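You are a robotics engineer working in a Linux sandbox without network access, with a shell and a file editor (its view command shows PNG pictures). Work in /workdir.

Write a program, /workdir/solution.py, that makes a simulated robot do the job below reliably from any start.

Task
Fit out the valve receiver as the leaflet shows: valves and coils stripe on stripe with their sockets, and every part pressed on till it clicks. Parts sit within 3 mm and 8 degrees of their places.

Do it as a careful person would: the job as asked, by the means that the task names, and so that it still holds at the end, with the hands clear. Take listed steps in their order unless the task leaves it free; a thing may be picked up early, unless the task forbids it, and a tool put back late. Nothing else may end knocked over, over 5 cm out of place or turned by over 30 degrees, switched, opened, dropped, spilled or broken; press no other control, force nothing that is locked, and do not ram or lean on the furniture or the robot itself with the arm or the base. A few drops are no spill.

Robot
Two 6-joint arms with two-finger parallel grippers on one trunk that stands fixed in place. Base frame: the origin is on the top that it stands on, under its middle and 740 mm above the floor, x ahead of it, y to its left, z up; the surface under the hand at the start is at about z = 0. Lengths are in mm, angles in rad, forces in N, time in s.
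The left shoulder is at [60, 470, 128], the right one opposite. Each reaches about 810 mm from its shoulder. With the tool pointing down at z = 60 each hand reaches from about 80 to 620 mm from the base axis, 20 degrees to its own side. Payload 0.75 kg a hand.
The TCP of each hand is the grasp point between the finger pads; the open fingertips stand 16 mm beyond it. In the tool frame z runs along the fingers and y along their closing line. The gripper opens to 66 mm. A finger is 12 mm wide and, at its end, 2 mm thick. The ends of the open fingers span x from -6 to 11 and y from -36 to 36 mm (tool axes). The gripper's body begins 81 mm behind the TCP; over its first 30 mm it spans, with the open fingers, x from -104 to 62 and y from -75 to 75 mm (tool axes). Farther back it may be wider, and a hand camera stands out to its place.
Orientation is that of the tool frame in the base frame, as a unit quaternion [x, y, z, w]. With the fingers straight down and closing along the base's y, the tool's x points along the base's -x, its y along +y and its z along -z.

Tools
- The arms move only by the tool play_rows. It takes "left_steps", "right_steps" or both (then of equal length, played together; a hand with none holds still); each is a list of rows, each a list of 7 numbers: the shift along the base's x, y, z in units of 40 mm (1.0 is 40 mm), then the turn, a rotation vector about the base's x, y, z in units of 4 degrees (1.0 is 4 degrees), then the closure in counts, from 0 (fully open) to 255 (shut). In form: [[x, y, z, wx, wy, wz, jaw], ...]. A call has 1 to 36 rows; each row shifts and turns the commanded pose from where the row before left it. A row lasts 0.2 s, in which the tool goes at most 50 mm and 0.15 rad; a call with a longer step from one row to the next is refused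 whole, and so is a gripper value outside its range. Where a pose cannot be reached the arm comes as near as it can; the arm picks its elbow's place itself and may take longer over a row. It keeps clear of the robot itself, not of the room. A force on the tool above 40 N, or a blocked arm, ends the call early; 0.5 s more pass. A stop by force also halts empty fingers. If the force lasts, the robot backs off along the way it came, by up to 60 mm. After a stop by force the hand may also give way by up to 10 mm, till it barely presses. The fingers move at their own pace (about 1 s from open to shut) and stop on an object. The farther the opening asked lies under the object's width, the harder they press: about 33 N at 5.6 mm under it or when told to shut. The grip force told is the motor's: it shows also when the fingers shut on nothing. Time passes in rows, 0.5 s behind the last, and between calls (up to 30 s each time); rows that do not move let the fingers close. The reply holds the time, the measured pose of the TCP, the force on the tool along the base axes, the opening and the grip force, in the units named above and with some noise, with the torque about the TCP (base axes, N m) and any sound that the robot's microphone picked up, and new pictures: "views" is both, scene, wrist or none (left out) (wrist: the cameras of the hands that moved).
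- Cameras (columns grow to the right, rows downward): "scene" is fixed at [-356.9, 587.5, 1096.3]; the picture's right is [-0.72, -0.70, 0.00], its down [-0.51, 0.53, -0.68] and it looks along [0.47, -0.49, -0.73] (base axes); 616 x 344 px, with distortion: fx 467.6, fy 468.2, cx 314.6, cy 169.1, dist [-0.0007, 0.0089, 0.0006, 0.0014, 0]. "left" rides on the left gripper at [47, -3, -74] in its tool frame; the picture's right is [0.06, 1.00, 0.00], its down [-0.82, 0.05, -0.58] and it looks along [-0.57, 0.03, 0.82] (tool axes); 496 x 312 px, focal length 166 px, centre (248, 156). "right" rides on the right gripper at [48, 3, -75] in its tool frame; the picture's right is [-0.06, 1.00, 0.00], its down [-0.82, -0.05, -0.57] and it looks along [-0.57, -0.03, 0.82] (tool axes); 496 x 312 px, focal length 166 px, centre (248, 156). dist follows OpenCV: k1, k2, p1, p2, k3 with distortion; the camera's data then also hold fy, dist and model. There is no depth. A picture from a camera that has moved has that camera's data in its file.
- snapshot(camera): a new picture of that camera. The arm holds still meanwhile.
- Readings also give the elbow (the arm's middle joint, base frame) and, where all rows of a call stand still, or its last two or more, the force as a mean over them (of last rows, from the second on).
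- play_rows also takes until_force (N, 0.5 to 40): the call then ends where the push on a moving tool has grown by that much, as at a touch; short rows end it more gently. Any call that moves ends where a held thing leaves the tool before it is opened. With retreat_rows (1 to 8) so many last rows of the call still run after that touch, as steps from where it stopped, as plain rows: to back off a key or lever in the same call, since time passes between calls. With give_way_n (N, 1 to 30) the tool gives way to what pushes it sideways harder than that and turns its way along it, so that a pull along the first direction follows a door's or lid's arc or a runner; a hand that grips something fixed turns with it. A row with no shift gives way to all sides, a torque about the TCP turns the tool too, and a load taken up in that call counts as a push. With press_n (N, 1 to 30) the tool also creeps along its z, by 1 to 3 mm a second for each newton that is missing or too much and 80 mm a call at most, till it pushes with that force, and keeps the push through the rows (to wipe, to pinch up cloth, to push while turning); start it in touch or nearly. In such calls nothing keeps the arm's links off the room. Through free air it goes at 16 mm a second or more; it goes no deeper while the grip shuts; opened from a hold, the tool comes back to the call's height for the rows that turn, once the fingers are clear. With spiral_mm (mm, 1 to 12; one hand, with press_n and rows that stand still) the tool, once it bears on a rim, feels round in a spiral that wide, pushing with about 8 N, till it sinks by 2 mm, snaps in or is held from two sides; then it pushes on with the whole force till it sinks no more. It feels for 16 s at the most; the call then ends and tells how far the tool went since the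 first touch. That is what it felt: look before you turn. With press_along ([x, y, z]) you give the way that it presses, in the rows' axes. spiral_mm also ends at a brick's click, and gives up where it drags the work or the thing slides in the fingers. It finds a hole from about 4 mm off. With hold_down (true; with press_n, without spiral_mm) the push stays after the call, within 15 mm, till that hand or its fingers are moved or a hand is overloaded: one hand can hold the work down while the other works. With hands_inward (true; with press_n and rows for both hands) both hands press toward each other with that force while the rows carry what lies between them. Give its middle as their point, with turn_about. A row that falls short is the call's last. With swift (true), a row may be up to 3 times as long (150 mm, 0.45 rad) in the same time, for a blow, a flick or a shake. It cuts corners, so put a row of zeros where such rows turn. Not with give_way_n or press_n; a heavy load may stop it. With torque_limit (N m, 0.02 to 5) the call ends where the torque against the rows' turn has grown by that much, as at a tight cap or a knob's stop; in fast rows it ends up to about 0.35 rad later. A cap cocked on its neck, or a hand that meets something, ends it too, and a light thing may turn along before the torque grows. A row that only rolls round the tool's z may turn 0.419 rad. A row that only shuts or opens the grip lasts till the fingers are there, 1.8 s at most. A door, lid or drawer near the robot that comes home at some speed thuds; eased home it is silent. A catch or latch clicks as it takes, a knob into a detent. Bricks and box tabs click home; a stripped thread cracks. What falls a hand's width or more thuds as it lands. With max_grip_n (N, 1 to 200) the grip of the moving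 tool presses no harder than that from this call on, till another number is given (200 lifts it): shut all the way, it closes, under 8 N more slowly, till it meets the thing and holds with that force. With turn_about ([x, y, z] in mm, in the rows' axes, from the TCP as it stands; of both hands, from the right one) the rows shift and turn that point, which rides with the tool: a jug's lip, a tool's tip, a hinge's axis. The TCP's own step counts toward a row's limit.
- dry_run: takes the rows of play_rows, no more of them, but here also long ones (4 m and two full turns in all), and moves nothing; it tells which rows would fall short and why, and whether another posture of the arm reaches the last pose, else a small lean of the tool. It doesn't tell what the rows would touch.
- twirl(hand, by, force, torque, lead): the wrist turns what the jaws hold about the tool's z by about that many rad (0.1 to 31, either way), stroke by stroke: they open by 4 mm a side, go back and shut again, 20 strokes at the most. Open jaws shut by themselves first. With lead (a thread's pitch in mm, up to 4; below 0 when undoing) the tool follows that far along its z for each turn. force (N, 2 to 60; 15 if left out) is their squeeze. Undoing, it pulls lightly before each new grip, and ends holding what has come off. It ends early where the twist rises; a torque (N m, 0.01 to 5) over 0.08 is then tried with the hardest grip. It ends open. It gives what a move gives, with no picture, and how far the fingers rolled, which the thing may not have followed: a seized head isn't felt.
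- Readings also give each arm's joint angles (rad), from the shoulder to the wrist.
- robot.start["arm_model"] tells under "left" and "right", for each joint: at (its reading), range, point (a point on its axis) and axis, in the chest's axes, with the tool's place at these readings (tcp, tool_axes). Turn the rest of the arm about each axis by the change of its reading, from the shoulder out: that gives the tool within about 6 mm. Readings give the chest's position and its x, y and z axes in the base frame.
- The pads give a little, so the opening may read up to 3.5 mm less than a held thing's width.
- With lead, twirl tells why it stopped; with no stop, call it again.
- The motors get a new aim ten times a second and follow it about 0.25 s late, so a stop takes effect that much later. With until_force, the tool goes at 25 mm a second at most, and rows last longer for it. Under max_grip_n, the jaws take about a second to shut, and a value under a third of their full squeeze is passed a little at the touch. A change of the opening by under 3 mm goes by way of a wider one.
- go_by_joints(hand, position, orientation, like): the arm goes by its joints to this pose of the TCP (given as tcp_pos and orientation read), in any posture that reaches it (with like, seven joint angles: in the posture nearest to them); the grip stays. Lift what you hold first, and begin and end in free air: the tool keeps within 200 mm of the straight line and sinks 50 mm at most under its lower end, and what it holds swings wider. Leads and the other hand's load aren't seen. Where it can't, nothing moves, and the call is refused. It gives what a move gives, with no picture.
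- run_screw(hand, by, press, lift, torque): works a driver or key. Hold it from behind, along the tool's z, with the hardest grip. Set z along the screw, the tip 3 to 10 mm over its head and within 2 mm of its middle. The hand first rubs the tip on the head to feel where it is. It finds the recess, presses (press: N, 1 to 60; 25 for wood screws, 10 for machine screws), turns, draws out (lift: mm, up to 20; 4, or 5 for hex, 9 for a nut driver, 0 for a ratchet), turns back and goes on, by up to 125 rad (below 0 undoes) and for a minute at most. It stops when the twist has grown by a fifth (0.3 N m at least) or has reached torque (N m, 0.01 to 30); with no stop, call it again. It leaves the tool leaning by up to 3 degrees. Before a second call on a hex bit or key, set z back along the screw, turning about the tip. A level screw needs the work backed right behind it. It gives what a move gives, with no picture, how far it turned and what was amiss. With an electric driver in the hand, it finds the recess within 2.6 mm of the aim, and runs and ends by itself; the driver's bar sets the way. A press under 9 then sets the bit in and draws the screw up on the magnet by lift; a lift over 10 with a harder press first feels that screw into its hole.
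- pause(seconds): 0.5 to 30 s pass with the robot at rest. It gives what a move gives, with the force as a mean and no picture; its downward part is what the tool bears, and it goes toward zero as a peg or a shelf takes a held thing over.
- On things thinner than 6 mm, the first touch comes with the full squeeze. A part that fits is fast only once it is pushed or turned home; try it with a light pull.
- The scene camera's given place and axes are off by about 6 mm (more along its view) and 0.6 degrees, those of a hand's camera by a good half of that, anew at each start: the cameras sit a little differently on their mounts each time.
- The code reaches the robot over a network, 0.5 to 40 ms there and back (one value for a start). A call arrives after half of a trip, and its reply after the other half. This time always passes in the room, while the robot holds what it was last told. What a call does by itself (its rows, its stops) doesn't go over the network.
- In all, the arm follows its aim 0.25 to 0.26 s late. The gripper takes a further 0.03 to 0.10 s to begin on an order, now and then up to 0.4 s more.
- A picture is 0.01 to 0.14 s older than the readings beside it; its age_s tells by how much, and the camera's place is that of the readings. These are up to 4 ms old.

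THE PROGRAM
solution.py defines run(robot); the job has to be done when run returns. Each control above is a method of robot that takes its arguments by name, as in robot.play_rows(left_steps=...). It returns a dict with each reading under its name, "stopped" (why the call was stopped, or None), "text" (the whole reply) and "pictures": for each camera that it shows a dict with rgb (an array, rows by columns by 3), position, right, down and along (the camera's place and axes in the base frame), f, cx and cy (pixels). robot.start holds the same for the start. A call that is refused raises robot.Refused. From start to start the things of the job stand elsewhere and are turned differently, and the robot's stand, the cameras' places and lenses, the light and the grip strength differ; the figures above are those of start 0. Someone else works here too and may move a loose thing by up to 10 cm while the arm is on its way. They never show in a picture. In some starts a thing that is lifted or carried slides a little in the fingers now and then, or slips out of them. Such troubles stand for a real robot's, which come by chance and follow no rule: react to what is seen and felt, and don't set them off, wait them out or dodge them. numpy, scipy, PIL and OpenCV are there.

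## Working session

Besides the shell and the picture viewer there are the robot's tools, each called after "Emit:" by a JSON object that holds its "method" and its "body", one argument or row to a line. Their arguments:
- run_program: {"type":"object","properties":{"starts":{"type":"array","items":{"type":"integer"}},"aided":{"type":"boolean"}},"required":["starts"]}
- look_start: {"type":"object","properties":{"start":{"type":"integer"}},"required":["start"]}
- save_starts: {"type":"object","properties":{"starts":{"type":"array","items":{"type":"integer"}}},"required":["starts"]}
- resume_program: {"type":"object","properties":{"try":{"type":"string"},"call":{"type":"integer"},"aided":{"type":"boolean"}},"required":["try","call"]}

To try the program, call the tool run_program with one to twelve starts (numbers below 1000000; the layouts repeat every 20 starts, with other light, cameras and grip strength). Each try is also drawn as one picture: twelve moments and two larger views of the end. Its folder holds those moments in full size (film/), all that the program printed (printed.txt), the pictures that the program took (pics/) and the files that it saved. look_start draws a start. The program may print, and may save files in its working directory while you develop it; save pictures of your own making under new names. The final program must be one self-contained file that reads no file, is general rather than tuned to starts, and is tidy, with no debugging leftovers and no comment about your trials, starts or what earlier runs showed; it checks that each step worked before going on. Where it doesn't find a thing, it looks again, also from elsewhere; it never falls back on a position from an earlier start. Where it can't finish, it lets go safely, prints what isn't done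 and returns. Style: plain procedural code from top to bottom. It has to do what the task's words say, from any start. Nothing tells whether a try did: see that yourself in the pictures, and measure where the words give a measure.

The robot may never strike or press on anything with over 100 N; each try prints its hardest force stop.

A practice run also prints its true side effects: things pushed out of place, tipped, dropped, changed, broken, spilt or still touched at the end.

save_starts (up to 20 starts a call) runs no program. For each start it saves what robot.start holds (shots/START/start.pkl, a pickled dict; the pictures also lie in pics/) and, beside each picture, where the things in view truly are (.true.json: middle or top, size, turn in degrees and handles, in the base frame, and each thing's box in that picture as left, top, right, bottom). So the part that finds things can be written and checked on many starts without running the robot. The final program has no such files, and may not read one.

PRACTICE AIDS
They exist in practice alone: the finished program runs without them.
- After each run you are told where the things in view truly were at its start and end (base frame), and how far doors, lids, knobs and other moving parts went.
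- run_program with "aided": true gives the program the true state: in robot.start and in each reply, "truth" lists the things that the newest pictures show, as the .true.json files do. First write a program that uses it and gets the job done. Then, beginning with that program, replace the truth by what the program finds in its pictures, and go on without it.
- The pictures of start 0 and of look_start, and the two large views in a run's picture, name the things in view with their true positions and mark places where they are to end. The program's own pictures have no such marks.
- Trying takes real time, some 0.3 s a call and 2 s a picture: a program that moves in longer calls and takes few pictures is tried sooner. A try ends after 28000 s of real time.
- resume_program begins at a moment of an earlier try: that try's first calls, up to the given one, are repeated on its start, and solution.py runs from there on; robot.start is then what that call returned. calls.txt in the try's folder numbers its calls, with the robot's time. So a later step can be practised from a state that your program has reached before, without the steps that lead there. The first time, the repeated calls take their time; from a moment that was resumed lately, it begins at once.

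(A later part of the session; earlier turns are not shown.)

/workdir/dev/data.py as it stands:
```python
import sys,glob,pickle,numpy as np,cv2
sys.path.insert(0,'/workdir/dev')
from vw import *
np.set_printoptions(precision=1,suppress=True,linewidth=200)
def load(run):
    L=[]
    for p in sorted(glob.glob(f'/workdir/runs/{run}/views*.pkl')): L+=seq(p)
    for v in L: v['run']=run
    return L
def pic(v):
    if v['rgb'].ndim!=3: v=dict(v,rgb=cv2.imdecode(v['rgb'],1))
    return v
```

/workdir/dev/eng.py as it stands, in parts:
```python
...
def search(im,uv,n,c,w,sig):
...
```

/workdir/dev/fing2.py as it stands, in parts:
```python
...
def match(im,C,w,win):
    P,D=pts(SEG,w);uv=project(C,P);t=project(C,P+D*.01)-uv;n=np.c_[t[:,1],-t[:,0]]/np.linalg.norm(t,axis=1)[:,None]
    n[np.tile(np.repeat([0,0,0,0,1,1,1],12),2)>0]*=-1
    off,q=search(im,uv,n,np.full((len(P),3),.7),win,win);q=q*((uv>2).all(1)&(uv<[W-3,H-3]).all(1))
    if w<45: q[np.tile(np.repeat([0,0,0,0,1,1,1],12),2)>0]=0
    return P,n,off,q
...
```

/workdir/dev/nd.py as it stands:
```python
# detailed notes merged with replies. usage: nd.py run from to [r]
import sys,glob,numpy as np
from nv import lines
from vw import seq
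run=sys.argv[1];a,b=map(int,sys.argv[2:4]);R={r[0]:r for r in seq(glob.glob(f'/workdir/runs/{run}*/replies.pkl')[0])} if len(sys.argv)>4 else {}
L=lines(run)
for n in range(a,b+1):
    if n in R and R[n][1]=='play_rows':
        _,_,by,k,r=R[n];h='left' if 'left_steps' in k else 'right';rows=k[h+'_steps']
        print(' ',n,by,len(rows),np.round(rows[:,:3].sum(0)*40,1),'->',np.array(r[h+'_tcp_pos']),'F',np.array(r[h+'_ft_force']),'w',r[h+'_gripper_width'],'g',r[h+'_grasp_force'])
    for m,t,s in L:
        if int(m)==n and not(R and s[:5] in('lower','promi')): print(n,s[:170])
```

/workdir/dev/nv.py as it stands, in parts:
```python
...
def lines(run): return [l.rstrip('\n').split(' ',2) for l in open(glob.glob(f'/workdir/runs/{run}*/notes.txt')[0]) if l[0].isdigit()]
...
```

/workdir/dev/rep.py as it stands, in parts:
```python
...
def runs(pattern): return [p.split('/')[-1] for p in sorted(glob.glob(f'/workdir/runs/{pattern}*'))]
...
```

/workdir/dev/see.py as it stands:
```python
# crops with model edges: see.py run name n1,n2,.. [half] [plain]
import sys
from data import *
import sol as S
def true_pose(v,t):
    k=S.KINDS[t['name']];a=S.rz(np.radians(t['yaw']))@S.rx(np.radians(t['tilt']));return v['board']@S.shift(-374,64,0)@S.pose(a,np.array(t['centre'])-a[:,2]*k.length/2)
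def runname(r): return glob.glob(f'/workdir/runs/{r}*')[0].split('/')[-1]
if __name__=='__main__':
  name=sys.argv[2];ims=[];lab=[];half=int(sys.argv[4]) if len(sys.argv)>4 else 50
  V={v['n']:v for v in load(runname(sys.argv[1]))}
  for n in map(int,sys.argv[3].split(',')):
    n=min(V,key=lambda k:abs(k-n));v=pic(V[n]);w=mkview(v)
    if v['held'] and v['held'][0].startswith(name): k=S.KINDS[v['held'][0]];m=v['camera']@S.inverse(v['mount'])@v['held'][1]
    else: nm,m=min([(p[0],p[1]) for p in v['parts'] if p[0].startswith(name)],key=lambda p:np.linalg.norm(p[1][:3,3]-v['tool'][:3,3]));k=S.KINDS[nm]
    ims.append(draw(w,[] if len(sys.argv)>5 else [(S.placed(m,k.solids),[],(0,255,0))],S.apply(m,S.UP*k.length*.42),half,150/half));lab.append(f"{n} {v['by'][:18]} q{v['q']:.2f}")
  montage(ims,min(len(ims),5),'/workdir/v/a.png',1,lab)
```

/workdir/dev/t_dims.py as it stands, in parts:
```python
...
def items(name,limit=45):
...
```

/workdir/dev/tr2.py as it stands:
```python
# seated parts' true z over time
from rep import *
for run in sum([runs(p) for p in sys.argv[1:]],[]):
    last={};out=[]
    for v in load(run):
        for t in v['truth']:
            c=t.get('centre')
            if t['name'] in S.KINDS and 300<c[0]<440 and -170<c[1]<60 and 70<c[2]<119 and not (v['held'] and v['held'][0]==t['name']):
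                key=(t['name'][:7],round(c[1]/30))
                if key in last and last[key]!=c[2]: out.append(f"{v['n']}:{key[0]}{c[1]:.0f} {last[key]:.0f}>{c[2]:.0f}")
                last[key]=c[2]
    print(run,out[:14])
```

```bash
cd /workdir/dev; python3 nd.py 025_start66 434 482 r | cut -c1-170 | head -100
```

```text
  434 lower 3 [ 0.  0. -6.] -> [ 367.6 -121.    96.8] F [0.4 1.9 2.2] w 29.7 g 26.3
  435 lower 3 [ 0.   0.  -3.9] -> [ 367.7 -121.1   93.9] F [-2.2 -0.3  5.6] w 29.7 g 26.1
  436 rock 7 [-1.3 -1.4 -4.4] -> [ 367.9 -120.9   93.8] F [-2.8 -1.4 10.2] w 29.7 g 25.8
436 push [0.4 0.2 -0.2] [0.1 -0.3 -0.2] 8.10
  437 rock 7 [-1.4 -1.5 -4.4] -> [ 368.1 -120.9   93.8] F [-3.  -3.4 16.1] w 29.6 g 26.0
437 push [0.4 0.3 -0.1] [0.0 -0.1 -0.3] 14.00
  438 rock 7 [ 3.9  4.  11.2] -> [ 368.2 -120.7   93.8] F [-3.2 -3.2  4.6] w 29.7 g 26.2
  439 set_opening 2 [0. 0. 0.] -> [ 368.5 -120.9   94.2] F [-0.5 -1.5 -0.3] w 36.5 g 0.0
439 opened [0.9 -0.3 2.2] False
  440 press_on 1 [0. 0. 5.] -> [ 368.1 -121.7   93.3] F [-1.1 -1.5 -0.7] w 36.5 g 0.0
  441 set_opening 2 [0. 0. 0.] -> [ 366.5 -120.4   93.6] F [-2.2 -2.1  0.3] w 29.5 g 25.8
  442 rock 7 [-1.3 -1.4 -4.4] -> [ 366.8 -121.    93.9] F [-2.3 -1.8  3.8] w 29.8 g 26.4
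442 push [0.3 -0.7 0.2] [0.1 -0.1 -0.8] 1.70
  443 rock 7 [-1.4 -1.1 -4.4] -> [ 367.2 -120.8   93.8] F [0.3 2.1 8.4] w 29.8 g 26.1
443 push [0.6 -0.4 0.2] [0.1 0.0 -0.7] 6.30
  444 rock 7 [-1.5 -1.3 -4.4] -> [ 367.1 -120.9   93.8] F [-0.9  1.4 12. ] w 29.8 g 26.0
444 push [0.6 -0.4 0.1] [0.3 -0.2 -0.6] 9.90
  445 rock 7 [-1.5 -1.3 -4.4] -> [ 367.  -121.1   93.7] F [-1.5 -0.8 13.7] w 29.8 g 25.6
445 push [0.3 -0.6 0.1] [0.2 0.2 -0.7] 11.60
  446 rock 7 [-1.4 -1.2 -4.4] -> [ 367.1 -120.9   93.8] F [-1.6  0.1 17.5] w 29.8 g 25.8
446 push [0.5 -0.5 0.2] [-0.0 0.0 -0.4] 15.40
  447 rock 7 [ 8.5  6.5 24.7] -> [ 367.1 -120.9   93.8] F [ 2.9  5.3 -1.1] w 29.8 g 26.1
  448 set_opening 2 [0. 0. 0.] -> [ 367.3 -121.4   94.2] F [ 0.4 -1.1  0.2] w 35.8 g 0.0
448 opened [-0.5 -0.9 2.3] False
  449 press_on 1 [0. 0. 5.] -> [ 367.8 -123.6   94.1] F [ 1.4  2.2 -3.8] w 35.9 g 0.1
  450 set_opening 2 [0. 0. 0.] -> [ 365.9 -121.2   95.2] F [ 0.3  2.1 -0.1] w 29.9 g 26.3
  451 rock 7 [-1.3 -1.4 -4.4] -> [ 366.2 -121.1   96.2] F [ 1.6  5.  -0.9] w 29.9 g 26.0
451 push [0.2 0.1 1.1] [0.1 0.1 -0.5] -3.00
  452 rock 7 [-1.4 -1.5 -4.4] -> [ 366.1 -121.2   95. ] F [2.9 5.8 0.7] w 29.9 g 25.2
452 push [0.1 -0.1 -0.2] [-0.2 0.2 -0.1] -1.40
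  453 rock 7 [-1.3 -1.4 -4.4] -> [ 365.9 -121.4   94.5] F [2.5 6.5 1.7] w 29.9 g 25.7
453 push [-0.1 -0.3 -0.7] [-0.2 0.2 -0.2] -0.40
  454 rock 7 [-1.3 -1.3 -4.4] -> [ 366.  -121.5   94. ] F [1.3 5.  4.5] w 29.9 g 26.1
454 !! play_rows None snap
454 push [-0.0 -0.4 -1.1] [-0.1 0.2 -0.2] 2.40
  455 set_opening 2 [0. 0. 0.] -> [ 365.3 -121.1   94.2] F [-0.9 -1.2 -0.3] w 35.6 g 0.0
455 !! play_rows None pop
455 opened [-2.6 -1.0 2.2] False
  456 press_on 1 [0. 0. 5.] -> [ 365.  -123.7   92.8] F [ 2.3  5.5 -0.5] w 36.0 g 0.7
  457 set_opening 2 [0. 0. 0.] -> [ 362.6 -121.8   93.4] F [1.6 5.3 1.4] w 30.4 g 25.9
  458 lift_off 3 [ 0.  0. 20.] -> [ 361.2 -122.1  102.5] F [ 3.9  9.  -7.1] w 29.9 g 26.0
458 lift [-1.7 -0.7 9.1] -9.20
  459 slide 3 [ 9.9  5.2 38.6] -> [ 373.8 -124.   139.3] F [ 0.5  2.  -3.6] w 29.9 g 26.0
460    true held [-0.9 0.6 1.6] -90.00 5
460 share 0.78 0.78
460 grip 0.36 29.90 [9.8 -0.1 30.2] [-0.52 -0.00 -0.85] stripe 1.70 14.46
460 line up (362,-119,91 h15 l31 r0) True
  461 swoop 7 [-12.5   1.5 -24.5] -> [ 363.2 -118.2  130.8] F [0.3 1.9 2. ] w 29.9 g 25.8
461 swoop [2.5 5.4 24.4] [2.1 -1.0 -0.2] 2.00
  462 swoop 7 [ -1.9  -4.4 -20.2] -> [ 361.  -123.   111.5] F [1.1 1.2 2.1] w 29.9 g 25.9
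462 swoop [-0.2 -0.5 4.8] [-0.1 -0.2 -0.1] 2.10
  463 lower 3 [ 0.  0. -6.] -> [ 360.8 -123.7  104.9] F [0.4 0.4 2.3] w 29.9 g 25.9
  464 lower 3 [ 0.  0. -6.] -> [ 361.3 -123.1   99.9] F [-0.8  0.9  2.5] w 29.9 g 26.7
  465 lower 3 [ 0.  0. -6.] -> [ 361.7 -123.1   94.1] F [1.7 2.4 3.1] w 29.9 g 26.7
  466 rock 7 [-1.3 -1.5 -4.4] -> [ 361.7 -122.6   92.7] F [-1.9 -1.8  9.6] w 29.7 g 26.2
466 push [0.0 0.3 -1.4] [-0.1 -0.1 -0.3] 7.50
  467 rock 7 [-1.3 -1.6 -4.4] -> [ 361.8 -122.8   92.6] F [-2.3  0.8 14.5] w 29.7 g 26.3
467 push [0.1 0.3 -1.6] [0.2 0.0 -0.7] 12.40
  468 rock 7 [3.5 4.2 9.8] -> [ 361.7 -122.8   92.9] F [-0.6 -2.3  0.7] w 29.7 g 25.7
  469 set_opening 2 [0. 0. 0.] -> [ 361.3 -122.9   92.3] F [-1.1 -1.5  1.7] w 35.9 g 0.0
469 opened [0.0 -0.4 0.6] False
  470 press_on 1 [0. 0. 5.] -> [ 360.7 -124.9   91.4] F [-0.5 -1.8 -2.2] w 35.9 g 0.0
  471 set_opening 2 [0. 0. 0.] -> [ 358.8 -122.9   91.8] F [-1.3 -0.1  0.1] w 29.1 g 25.9
  472 rock 7 [-1.3 -1.5 -4.4] -> [ 358.7 -123.3   92.2] F [-2.8 -3.8  0.5] w 29.1 g 25.6
472 push [-0.2 -0.6 0.4] [-0.2 0.3 -0.1] -1.60
  473 rock 7 [-1.2 -1.2 -4.4] -> [ 358.6 -122.9   91.7] F [-0.5  1.2  5.9] w 29.1 g 26.0
473 push [-0.2 -0.1 -0.1] [0.0 0.0 -0.2] 3.80
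  474 rock 7 [-1.3 -1.4 -4.4] -> [ 358.6 -122.9   91.8] F [-0.6  0.9  8.1] w 29.1 g 26.3
474 push [-0.2 -0.2 -0.1] [-0.2 0.1 -0.3] 6.00
  475 rock 7 [-1.2 -1.4 -4.4] -> [ 358.7 -123.    91.4] F [-2.3 -0.2 14.5] w 29.1 g 26.6
475 push [-0.2 -0.1 -0.4] [0.2 0.3 -0.2] 12.40
  476 rock 7 [-1.3 -1.5 -4.4] -> [ 358.3 -123.    90.6] F [-4.1 -0.1 17.2] w 29.2 g 26.1
476 !! play_rows None snap
476 push [-0.7 -0.2 -1.3] [0.4 0.5 -1.5] 15.10
  477 rock 7 [ 6.4  7.7 23.5] -> [ 358.1 -123.    90.7] F [-1.8  0.3 -2.9] w 29.1 g 25.8
  478 set_opening 2 [0. 0. 0.] -> [ 360.7 -125.3   91.1] F [-1.2 -1.1 -2.7] w 36.4 g 0.0
478 opened [-1.1 -3.0 -0.8] True
  479 set_opening 2 [0. 0. 0.] -> [ 361.4 -125.    92.7] F [-1.1 -2.5 -1.6] w 49.4 g 0.1
  480 rise 6 [ -1.2   2.7 149.8] -> [ 363.3 -120.2  235.2] F [ 0.3  1.4 -3. ] w 49.4 g 0.1
481 left [-0.8 -0.6 0.1] [0.0 -0.0 -1.0]
481 early 0 0
481 STEP 8 yellow crystal
481 choice yellow crystal 7.44 right (156,-265,18 h-98 l-8 r-2) 23.67
  482 travel 17 [-206.4 -150.  -165.1] -> [ 155.6 -270.9   85.6] F [ 1.6  3.7 -0.2] w 66.0 g 0.0
```

```bash
cd /workdir/dev; cat nv.py | head -40; cat odd.py | head -40
```

```text
# condensed notes: one line per move. usage: nv.py 017_start41 [from to]
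import sys,re,glob
def lines(run): return [l.rstrip('\n').split(' ',2) for l in open(glob.glob(f'/workdir/runs/{run}*/notes.txt')[0]) if l[0].isdigit()]
if __name__=='__main__':
  L=lines(sys.argv[1]);a,b=(map(int,sys.argv[2:4]) if len(sys.argv)>2 else(0,1e9));out=''
  for n,t,s in L:
    if not a<=int(n)<=b: continue
    w=s.split();k=w[0]
    if k=='choice': m=re.match(r'choice (.*) ([\d.]+) (left|right)',s);out+=f'\n{n} {m[1][:7]} {float(m[2]):.0f}{m[3][0]}:'
    elif k=='STEP': out+=' #'+w[1]
    elif k=='make' or k=='early' and w[1:]!=['0','0']: out+=' #'+k+''.join(w[1:3])
    elif k=='LOST': out+=f'\n{n} {s}'
    elif k=='picked': out+=f' P{n}('+' '.join(re.findall(r'\] (-?[\d.]+) [\d.]+\]',s))+')'
    elif k=='promise': out+=' '+w[1].lstrip('0') if float(w[1])<.55 else ' .'
    elif k=='pick': out+=' o'+w[2][:-3]
    elif k=='swoop': out+='s'
    elif k=='lower': out+='l'
    elif k=='rub': out+='r'
    elif k=='push': out+='p'
    elif k=='shut': out+=f' shut{float(w[1])-float(w[3]):+.0f}'
    elif k=='share': out+=' g'+w[1].lstrip('0') if float(w[1])<.45 else ' g'
    elif k=='target': out+=f' |{n} '+('FIT' if w[2]=='True' else 'ring' if w[5] in('9.3]','11.0]') else 'flat' if s.endswith('1.00]') and float(w[1])<999 else 'lay')+f'{float(w[1]):.0f}'
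    elif k=='line': out+=' ' if w[-1]=='True' else ' NOTFREE'
    elif k=='down': out+=' down'
    elif k in('again','drag'): out+=f'\n{n} {s}'
    elif k=='loose': out+='~'
    elif k=='opened': out+='O'
    elif k=='lift': out+='^'
    elif k=='no': out+=' NOROUTE'+','.join(w[2:5])
    elif k in('short','BOARD'): out+=' '+k.upper()
    elif k=='left': out+=' left'+s[5:s.index(']')+1]
    elif k=='!!': out+='!' if s.endswith('None snap') else ' !!'+s[13:60]
  print(out)
# only the irregular lines of a batch: odd.py 024
import sys,glob,subprocess,re
for r in sorted(glob.glob(f'/workdir/runs/{sys.argv[1]}*')):
    r=r.split('/')[-1];L=subprocess.run(['python3','nv.py',r],capture_output=True,text=True).stdout.split('\n');print(r,len(L),L[0][:110])
    for l in L[1:]:
        bad=re.search(r'LOST|again|drag|NOT|NOROUTE|SHORT|!!|make|rr|O.*O|\|.*\||\^\^\^|sssssss| g\.[0-3]',l) or ' o' in l and '|' not in l or 'FIT' in l and 'left[' not in l or re.search(r' (\d+)[lr]:',l) and int(re.search(r' (\d+)[lr]:',l)[1])>50
        if bad: print('  ',l[:170])
```

```bash
cd /workdir/dev; cat > /tmp/st.py <<'E'
import sys,glob,re,collections
sys.path.insert(0,'/workdir/dev')
from nv import lines
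S=collections.defaultdict(list)
for r in sorted(glob.glob('/workdir/runs/02[2-5]*')):
    r=r.split('/')[-1];L=lines(r);kind=None;cur=None
    for n,t,s in L:
        w=s.split()
        if w[0]=='choice': m=re.match(r'choice (.*) ([\d.]+) (left|right)',s);kind=m[1];h=w[-1]
        if w[0]=='target' and w[2]=='True': cur=[r[4:],n,h,''];S[kind].append(cur)
        elif w[0] in('choice','target'): cur=None
        if cur is not None:
            if w[0]=='line': cur[3]+=' L'+re.search(r'l(-?\d+)',s[8:])[1]+'z'+re.search(r',(\d+) h',s)[1]+':'
            if w[0]=='opened': cur[3]+='O'
            if w[0]=='rub': cur[3]+='r'
            if w[0]=='!!': cur[3]+='!' if 'snap' in s else '-' if 'pop' in s else '?'
            if w[0]=='left': cur[3]+='.'
for k,v in S.items():
    odd=[c for c in v if not re.fullmatch(r' L-?\d+z\d+:r?!O\.',c[3])]
    print(k,len(v),len(odd))
    for c in odd: print('    ',*c)
E
python3 /tmp/st.py | cut -c1-140 | head -120
```

```text
small valve 48 1
     start65 159 34.40 
screening can 49 3
     start58 176 49.77  L41z123:
     start60 208 50.94 
     start81 289 50.03  L33z124:rrO!O.
red coil 24 3
     start69 274 63.22  L23z138:!O-.!
     start67 263 20.36  L52z94:!O-.!
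     start68 353 48.03  L32z123:!O-.!
green coil 26 3
     start67 322 21.72  L23z99:
     start81 355 21.72  L22z97:!-O!O.
     start83 307 63.64 
tall valve 23 2
     start61 432 19.86  L53z94:!rO.
     start65 452 61.22  L21z135:rrr L22z137:!O.
black metal valve 25 6
     start52 431 19.53  L30z96:rrO!O.
     start58 408 20.72  L22z96:rr!O.
     start70 366 70.07 
     start79 437 19.53  L28z95:O!-O!O.
     start66 428 19.53  L33z91:OO!-O L31z91:O!O.
     start83 410 19.53  L31z91:OO!-O L32z98:!O.
yellow crystal 24 4
     start53 501 18.39  L52z94:rr!O.
     start58 436 23.56  L71z92:rr!O.
     start60 438 23.67  L82z89:r!rO.
     start83 467 23.67  L82z93:rrr L82z93:rrr L82z93:!rO.
blue crystal 23 5
     start55 488 23.67  L82z91:r!rO.
     start65 542 23.67  L82z91:r!rO.
     start78 480 24.39  L51z98:rr!rO.
     start79 511 17.62  L67z86:!-O!O.
     start68 598 30.56  L74z100:rrr L74z100:!O.
fluted knob 48 0
```

```bash
cd /workdir/dev; for x in "023_start69 274" "025_start67 263" "025_start68 353"; do set -- $x; echo $x; python3 nd.py $1 $2 $(($2+22)) r | grep -E "line up|snap|pop|set_opening|rise|opened|left" | cut -c1-150 | head -14; done
```

```text
023_start69 274
276 line up (411,9,138 h45 l23 r0) True
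285 !! play_rows None snap
  286 set_opening 2 [0. 0. 0.] -> [427.4 -14.5 136. ] F [-0.5 -0.7  2.8] w 37.0 g 0.2
286 opened [-3.7 -0.3 -2.5] True
  287 set_opening 2 [0. 0. 0.] -> [417.5  -6.4 135.8] F [-2.8  1.8  2.8] w 61.9 g 0.0
  288 rise 3 [ 0.7  2.4 65.8] -> [431.6 -15.4 195.9] F [-6.1 -7.8 -3.7] w 62.7 g 0.1
288 !! play_rows None pop
289 left [-0.1 -0.3 0.1] [0.1 -0.0 0.0]
025_start67 263
266 line up (431,-21,94 h0 l52 r0) True
276 !! play_rows None snap
  278 set_opening 2 [0. 0. 0.] -> [421.3  -8.9  92.8] F [-2.7 -4.   0.4] w 35.6 g 0.1
278 opened [1.0 0.0 -0.8] True
  279 set_opening 2 [0. 0. 0.] -> [421.6  -8.9  93. ] F [0.7 3.  0.7] w 48.7 g 0.0
  280 rise 5 [  1.2   1.6 132.2] -> [425.5  -3.  208. ] F [ 0.   1.5 -3.4] w 48.7 g 0.0
280 !! play_rows None pop
281 left [3.3 -0.5 -1.7] [-0.1 -2.3 0.0]
025_start68 353
355 line up (418,-4,123 h0 l32 r0) True
362 !! play_rows None snap
  363 set_opening 2 [0. 0. 0.] -> [427.6 -12.2 120.8] F [-0.4  2.   0.4] w 34.9 g 0.1
363 opened [0.9 -0.3 -1.0] True
  364 set_opening 2 [0. 0. 0.] -> [427.2 -12.6 120.8] F [-0.2  0.9 -0.4] w 49.1 g 0.1
364 !! play_rows None pop
  365 rise 3 [-1.9  1.4 88. ] -> [426.4 -12.1 195.5] F [ 1.5 -3.  -2.8] w 49.1 g 0.1
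366 left [0.5 0.1 -1.8] [0.0 -0.2 0.0]
```

```bash
cd /workdir/dev; python3 tr2.py 025 2>&1 | cut -c1-200 | head -30; python3 tr2.py 023_start69 | cut -c1-200 | head; grep -h again ../runs/02[3-5]*/notes.txt | head -20; python3 nd.py 025_start67 276 284 r | cut -c1-150
```

```text
025_start60 []
025_start66 []
025_start67 []
025_start68 []
025_start81 []
025_start83 []
023_start69 ['289:screeni-76 106>107', '312:screeni-76 107>106']
303 563 again red coil -0.66 4
309 570 again screening can 0.10 5
292 581 again red coil -0.96 4
302 598 again screening can -0.79 5
381 723 again red coil -0.94 4
393 742 again screening can -0.82 4
403 758 again screening can -0.93 5
  276 rock 7 [-1.5 -1.2 -6.8] -> [421.6  -8.7  93.2] F [-1.1  2.6  9.5] w 28.9 g 33.0
276 !! play_rows None snap
276 push [0.1 -0.3 -2.4] [-0.5 -0.5 -0.2] 7.80
  277 rock 7 [2.4 1.6 8.3] -> [421.5  -8.8  93.2] F [-1.9  3.3  4.1] w 28.9 g 33.2
  278 set_opening 2 [0. 0. 0.] -> [421.3  -8.9  92.8] F [-2.7 -4.   0.4] w 35.6 g 0.1
278 opened [1.0 0.0 -0.8] True
  279 set_opening 2 [0. 0. 0.] -> [421.6  -8.9  93. ] F [0.7 3.  0.7] w 48.7 g 0.0
  280 rise 5 [  1.2   1.6 132.2] -> [425.5  -3.  208. ] F [ 0.   1.5 -3.4] w 48.7 g 0.0
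280 !! play_rows None pop
281 left [3.3 -0.5 -1.7] [-0.1 -2.3 0.0]
  282 travel 16 [  6.9  -6.8 -21.8] -> [429.5 -12.6 202.2] F [-6.4 -6.5 -3.4] w 2.5 g 0.1
  284 swoop 7 [ -0.9   2.7 -28.2] -> [430.   -9.4 168. ] F [5.1 5.3 2.7] w 2.5 g 0.1
284 swoop [1.4 0.5 2.0] [-0.3 0.6 -0.1] 2.70
```

```bash
cd /workdir/dev; cat tr2.py; cat tr.py; python3 tr.py 025_start67 "screening can" 255 310 | cut -c1-200 | head -20; python3 tr.py 025_start67 "red coil" 255 310 | cut -c1-200 | head
```

```text
# seated parts' true z over time
from rep import *
for run in sum([runs(p) for p in sys.argv[1:]],[]):
    last={};out=[]
    for v in load(run):
        for t in v['truth']:
            c=t.get('centre')
            if t['name'] in S.KINDS and 300<c[0]<440 and -170<c[1]<60 and 70<c[2]<119 and not (v['held'] and v['held'][0]==t['name']):
                key=(t['name'][:7],round(c[1]/30))
                if key in last and last[key]!=c[2]: out.append(f"{v['n']}:{key[0]}{c[1]:.0f} {last[key]:.0f}>{c[2]:.0f}")
                last[key]=c[2]
    print(run,out[:14])
# truth track of a thing: tr.py run name from to
import sys
from data import *
run=glob.glob(f'/workdir/runs/{sys.argv[1]}*')[0].split('/')[-1];a,b=map(int,sys.argv[3:5]);last=None
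for v in load(run):
    if a<=v['n']<=b:
        T=[(t['centre'],t.get('yaw'),t.get('tilt')) for t in v['truth'] if t['name'].startswith(sys.argv[2])]
        if T and T!=last: print(v['n'],v['by'],T);last=T
256 still_there/pick_up [([432.0, 52.0, 106.0], 160.0, 0), ([432.0, -76.0, 106.0], -178.0, 0)]
256 still_there/pick_up [([368.0, -316.0, 51.0], 56.0, 0)]
263 check_grip/pick_up [([372.0, -316.0, 117.0], 55.0, 0)]
266 check_grip/press_home [([430.0, -16.0, 135.0], -89.0, 0)]
281 leave_seated/press_home [([432.0, -12.0, 101.0], -90.0, 0)]
```

```bash
cd /workdir/dev; python3 nd.py 025_start67 284 304 r | cut -c1-150;  python3 nd.py 025_start68 366 404 | grep -E "again|snap|pop" | cut -c1-150
```

```text
  284 swoop 7 [ -0.9   2.7 -28.2] -> [430.   -9.4 168. ] F [5.1 5.3 2.7] w 2.5 g 0.1
284 swoop [1.4 0.5 2.0] [-0.3 0.6 -0.1] 2.70
  285 lower 3 [ 0.  0. -6.] -> [429.9  -9.6 163.2] F [5.2 7.6 4.9] w 2.5 g 0.1
  286 lower 3 [ 0.  0. -6.] -> [430.1  -9.3 163.1] F [2.1 4.3 7.8] w 2.5 g 0.1
  287 lower 3 [ 0.  0. -6.] -> [430.3  -9.3 163.1] F [2.1 1.1 9.8] w 2.5 g 0.0
  288 rock 7 [-0.6 -0.7 -6.8] -> [430.2  -9.5 163.1] F [-4.5 -5.2  6.5] w 2.5 g 0.1
288 push [-0.1 -0.1 -0.0] [0.2 -0.1 0.0] 3.80
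  289 rock 7 [-0.6 -0.6 -6.8] -> [430.3  -9.4 163. ] F [ 1.1  1.7 14.2] w 2.5 g 0.0
289 push [-0.0 -0.1 -0.1] [0.2 -0.1 0.0] 11.50
  290 rock 7 [-0.6 -0.7 -6.8] -> [430.3  -9.3 162.8] F [-4.8 -6.6 15.2] w 2.5 g 0.1
290 push [0.1 0.1 -0.3] [0.1 0.0 0.0] 12.50
  291 rock 7 [-0.6 -0.7 -6.8] -> [430.3  -9.2 162.7] F [ 0.6  0.5 24. ] w 2.5 g 0.1
291 push [0.0 0.2 -0.4] [0.1 -0.0 0.1] 21.30
  292 rock 7 [ 2.8  3.3 30.5] -> [430.3  -9.3 163.2] F [-2.  -3.4  6.5] w 2.5 g 0.1
292 again red coil -0.96 4
  293 rise 2 [ 0.7  2.7 43.6] -> [430.1  -7.6 203. ] F [-6.8 -7.1 -3.2] w 2.5 g 0.1
  294 travel 13 [-154.3 -411.5   57.2] -> [ 280.  -414.2  265.2] F [2.3 0.3 1.7] w 2.5 g 0.0
  295 travel 13 [ 155.1 -390.6  -72.5] -> [428.4  53.  195.7] F [-5.6  6.6 -2. ] w 3.0 g 0.0
  297 swoop 7 [  3.5   2.5 -15.9] -> [441.2  53.7 184.8] F [ 2.  -2.   3.2] w 3.0 g 0.0
297 swoop [9.1 -1.7 13.0] [-0.5 -0.6 0.5] 3.20
  298 swoop 7 [-9.1  1.7 -9. ] -> [431.8  55.1 168.8] F [ 5.9 -7.5  4. ] w 3.0 g 0.1
298 !! play_rows None snap
298 swoop [-0.4 -0.5 -3.0] [0.4 0.3 -0.1] 4.00
  299 lower 3 [ 0.  0. -6.] -> [432.   54.8 168.7] F [ 5.  -4.3  7.8] w 3.0 g 0.2
  300 lower 3 [ 0.  0. -6.] -> [431.9  55.1 168.6] F [ 3.2 -3.   9.7] w 3.0 g 0.0
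  301 lower 3 [ 0.  0. -6.] -> [431.9  55.2 168.5] F [ 0.3  0.1 13. ] w 3.0 g 0.1
  302 rock 7 [ 0.4 -0.4  3.5] -> [431.9  55.1 168.6] F [-3.1  3.8  7.4] w 3.0 g 0.1
302 again screening can -0.79 5
  303 rise 2 [-0.5 -0.9 62.3] -> [430.5  54.  206.3] F [-1.3  0.8 -3.9] w 3.0 g 0.0
303 early 0 0
303 STEP 5 green coil
303 choice green coil 1.71 right (192,-283,38 h179 l21 r0) 21.72
  304 travel 12 [-146.9  385.1   40.2] -> [287.1 437.4 267.7] F [ 4.2 -0.5  2.6] w 3.0 g 0.1
381 again red coil -0.94 4
393 again screening can -0.82 4
400 !! play_rows None snap
403 again screening can -0.93 5
```

```bash
cd /workdir/dev; grep -c LOST ../runs/0{17,21,22,23,24,25}*/notes.txt | grep -v ":0"; cat > /tmp/mv.py <<'E'
import sys;sys.path.insert(0,'/workdir/dev')
from rep import *
for run in sum([runs(p) for p in sys.argv[1:]],[]):
    last={};out=[];touched=set()
    for v in load(run):
        if v['held']: touched.add(v['held'][0])
        for t in v['truth']:
            c=t.get('centre')
            if c is None or t['name'] in touched: continue
            c=np.array(c);seen=last.setdefault(t['name'],[])
            d=[np.linalg.norm(c-s) for s in seen]
            cap=2 if t['name'] in('small valve','screening can','fluted knob') else 1 if t['name'] in S.KINDS else 9
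            if not d or min(d)>6:
                if len(seen)>=cap: out.append(f"{v['n']}:{v['by']}:{t['name']} {seen[int(np.argmin(d))]}>{c}")
                seen.append(c)
    if out: print(run,out[:5])
E
python3 /tmp/mv.py 021 022 023 024 025 | cut -c1-400 | head -40
```

```text
../runs/017_start40/notes.txt:4
../runs/017_start41/notes.txt:11
../runs/017_start42/notes.txt:5
../runs/017_start43/notes.txt:19
../runs/017_start44/notes.txt:18
../runs/017_start45/notes.txt:2
../runs/021_start47/notes.txt:3
../runs/021_start48/notes.txt:4
../runs/021_start49/notes.txt:4
../runs/021_start50/notes.txt:1
../runs/021_start63/notes.txt:4
../runs/022_start51/notes.txt:2
../runs/022_start52/notes.txt:9
../runs/022_start53/notes.txt:1
../runs/022_start56/notes.txt:2
../runs/023_start58/notes.txt:9
../runs/023_start59/notes.txt:9
../runs/023_start69/notes.txt:2
../runs/023_start70/notes.txt:1
../runs/023_start72/notes.txt:1
../runs/024_start61/notes.txt:1
../runs/024_start64/notes.txt:1
../runs/024_start78/notes.txt:1
../runs/025_start67/notes.txt:1
../runs/025_start68/notes.txt:2
../runs/025_start81/notes.txt:1
../runs/025_start83/notes.txt:2
021_start47 ['132:still_there/pick_up:fluted knob [291. 175.  20.]>[251. 127.  20.]']
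021_start48 ['158:still_there/pick_up:black metal valve [ 300. -316.   24.]>[ 304. -263.   25.]']
021_start63 ['251:check_grip/pick_up:green coil [ 327. -324.   25.]>[ 308. -335.   24.]', '653:still_there/move_part:fluted knob [ 85. 167.  11.]>[125. 179.  11.]', '655:look_over/survey:fluted knob [125. 179.  11.]>[155. 190.  11.]']
023_start59 ['431:look_over/survey:tall valve [ 506. -126.   30.]>[ 510. -138.   30.]']
023_start69 ['535:look_over/survey:blue crystal [203.  30.  10.]>[198.  31.   5.]']
023_start72 ['63:still_there/move_part:small valve [146.  45.  15.]>[140. 100.  15.]', '66:look_over/survey:small valve [140. 100.  15.]>[136. 137.  15.]']
024_start78 ['228:still_there/move_part:red coil [248.  43.  25.]>[255.  13.  25.]']
025_start83 ['240:check_grip/pick_up:green coil [ 327. -324.   25.]>[ 305. -336.   24.]', '502:still_there/pick_up:blue crystal [ 192. -119.    5.]>[173. -62.   5.]']
```

```bash
cd /workdir/dev; cat rep.py; cat ed.py; cat fake.py | head -70
```

```text
# restore the program's state from a logged view
from see import *
cv2.setNumThreads(1)
def restore(v,against=False):
    v=pic(v);w=S.world;w.board=v['board'];w.receiver=S.placed(w.board,S.receiver_solids());w.parts=[];w.fixtures=[]
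    hand=S.Record(side=v['side'],held=None,grip=np.eye(4))
    for name,m,stripe,seated,held in v['parts']:
        p=S.new_part(S.KINDS[name],m);p.stripe=stripe;p.seated=seated;p.ends=1;w.parts.append(p)
        if held: p.hand=hand;hand.held=p;hand.grip=v['held'][1]
    view=mkview(v);view.quality=v['q']
    if against: S.set_against(view)
    return hand,view
def TRUE(v): return S.shift(374,-64,0)@S.inverse(v['board'])
def error(v,kind,m):
    """true minus estimated: centre, tilt, yaw"""
    m=TRUE(v)@m;c=S.apply(m,S.UP*kind.length/2);T=[t for t in v['truth'] if t['name']==kind.name]
    if not T: return None
    t=min(T,key=lambda t:np.linalg.norm(c-t['centre']))
    return np.array(t['centre'])-c,t['tilt'],np.degrees(np.arccos(m[2,2].clip(-1,1))),t['yaw'],np.degrees(np.arctan2(m[1,0],m[0,0]))
def runs(pattern): return [p.split('/')[-1] for p in sorted(glob.glob(f'/workdir/runs/{pattern}*'))]
def desc(M): return '(%d,%d,%d h%d l%d r%d)'%(*M[:3,3],np.degrees(np.arctan2(-M[0,1],M[1,1])),np.degrees(np.arctan2(-M[2,0],-M[2,2])),np.degrees(np.arcsin(M[2,1])))
def full(run,n):
    """whole world at the last view up to call n"""
    run=runname(run);V=[v for v in load(run) if v['n']<=n];hand,view=restore(V[-1]);w=S.world
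    w.heights=np.load(f'/workdir/runs/{run}/heights.npy').astype(np.float32);w.hands={}
    R=[];f=open(f'/workdir/runs/{run}/replies.pkl','rb');w.reading={}
    while 1:
        try:r=pickle.load(f)
        except EOFError:break
        if r[0]<=n: w.reading.update(r[4])
    for side in ('left','right'):
        v=[v for v in V if v['side']==side][-1]
        w.hands[side]=S.Record(side=side,errors=v['errors'],held=hand.held if side==hand.side else None,grip=hand.grip if side==hand.side else np.eye(4),jaw=0,slack=np.zeros(6),idle=0,mount=v['mount'])
    for p in w.parts:
        if p.hand: p.hand=w.hands[hand.side]
    return w
def named(name): return [p for p in S.world.parts if p.kind.name.startswith(name)]
import pickle
np.set_printoptions(precision=1,suppress=True,linewidth=200)
def sub(path,old,new):
    path='/workdir/'+path;s=open(path).read();assert s.count(old)==1,(path,old,s.count(old));open(path,'w').write(s.replace(old,new))
def between(path,a,b,new):
    path='/workdir/'+path;s=open(path).read();i=s.index(a);j=s.index(b,i+1) if b else len(s);open(path,'w').write(s[:i]+new+s[j:])
# kinematic stand-in for the robot, to catch coding errors: renders with cast()
import sys,pickle,types,os,numpy as np,cv2,json
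sys.path.insert(0,'/workdir/dev');import lay
s=int(sys.argv[1]);os.makedirs('/tmp/fake',exist_ok=True);os.chdir('/tmp/fake');os.system('rm -f views*.pkl')
S=types.ModuleType('S');exec(compile(open('/workdir/solution.py').read(),'solution.py','exec'),S.__dict__)
from scipy.spatial.transform import Rotation as Ro
st=pickle.load(open(f'/workdir/shots/{s}/start.pkl','rb'))
class Fake:
    Refused=KeyboardInterrupt
    def __init__(f):
        f.t=0;f.M={h:S.pose(Ro.from_quat(st[h+'_orientation']).as_matrix(),st[h+'_tcp_pos']) for h in S.SHOULDERS};f.w={h:66. for h in f.M};f.held={h:None for h in f.M}
        f.mount={h:S.inverse(f.M[h])@S.pose(Ro.from_matrix(np.c_[p['right'],p['down'],p['along']]).as_matrix(),p['position']) for h in f.M for p in [st['pictures'][h]]}
        f.P=[]
        for t in lay.things(s):
            if t['name'] in S.KINDS:
                k=S.KINDS[t['name']];a=S.rz(np.radians(t['yaw']+90*(t['name']=='tall valve')))@S.rx(np.radians(t['tilt']));f.P.append([k,S.pose(a,np.array(t['centre'])-a[:,2]*k.length/2)])
        f.start=f.read();f.start['pictures']={h:dict(st['pictures'][h],rgb=f.render(h)) for h in f.M};f.start['pictures']['scene']=st['pictures']['scene']
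    def render(f,h):
        c=f.M[h]@f.mount[h];px=np.stack(np.meshgrid(np.arange(496.),np.arange(312.)),-1).reshape(-1,2)
        so=S.placed(S.shift(374,-64,0),S.receiver_solids())+S.placed(S.shift(565,-64,0),S.LEAFLET)+S.TABLE+[x for k,m in f.P for x in S.placed(m,k.solids+([S.box(-1.7,1.7,-k.stripe-.4,-k.stripe+1,14.5,28.5,S.WHITE)] if k.stripe else []))]
        im=S.cast(so,c[:3,3],S.rays_of(c,px))[2].reshape(312,496,3);im[S.finger_mask(f.mount[h],f.w[h],0)>0]=30
        return cv2.GaussianBlur(im,(0,0),.7).astype(np.uint8)
    def read(f):
        r=dict(time=f.t,stopped=None,text='')
        for h,M in f.M.items():
            q=S.backward(h,M)*([-1,1,1,-1,1,-1] if h=='left' else 1)
            r.update({h+'_tcp_pos':M[:3,3].copy(),h+'_orientation':Ro.from_matrix(M[:3,:3]).as_quat(),h+'_gripper_width':f.w[h],h+'_ft_force':[0.,0.,0.],h+'_grasp_force':33.,h+'_joint angles':[q[0],q[1],0,*q[2:]]})
        r['truth']=[dict(name=k.name,centre=list(S.apply(m,S.UP*k.length/2).round()),yaw=round(np.degrees(np.arctan2(m[0,2],-m[1,2]) if m[2,2]<.7 else np.arctan2(m[1,0],m[0,0]))),tilt=round(np.degrees(np.arccos(min(m[2,2],1))))) for k,m in f.P]
        return r
    def snapshot(f,camera): return dict(pictures={camera:dict(rgb=f.render(camera))},truth=f.read()['truth'],stopped=None)
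    def play_rows(f,left_steps=None,right_steps=None,turn_about=None,**k):
        heard=None
        for h,rows in(('left',left_steps),('right',right_steps)):
            if rows is None: continue
            assert 1<=len(rows)<=36
            for r in np.array(rows):
                assert np.linalg.norm(r[:3])<=1.25 and np.linalg.norm(r[3:6])*4<=8.6,r
                f.t+=.2;f.M[h]=S.nudged(f.M[h],np.r_[np.radians(r[3:6]*4),r[:3]*40]);w=66*(1-r[6]/255)
                if f.held[h] and w>f.w[h]: f.held[h]=None
                if not f.held[h] and w<1:
                    for p in f.P:
                        c=S.apply(S.inverse(p[1])@f.M[h],S.PAD)
                        if np.hypot(*c[:2])<14 and 0<c[2]<p[0].length: f.held[h]=(p,S.inverse(f.M[h])@p[1]);f.w[h]=min(p[0].holds,key=lambda x:abs(x[0]-c[2]))[1]-1
                if f.held[h]:
                    p=f.held[h][0];p[1]=f.M[h]@f.held[h][1]
                    for n,xy,z in S.STEPS:
                        if n==p[0].name and np.hypot(*(p[1][:2,3]-xy-[374,-64]))<4 and p[1][2,3]<z:
                            f.M[h][2,3]+=z-p[1][2,3];p[1][2,3]=z;heard='snap'
                else: f.w[h]=w
        f.t+=.5;r=f.read()
        if heard: r['heard']=heard
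        return r
if __name__=="__main__": S.run(Fake())
```

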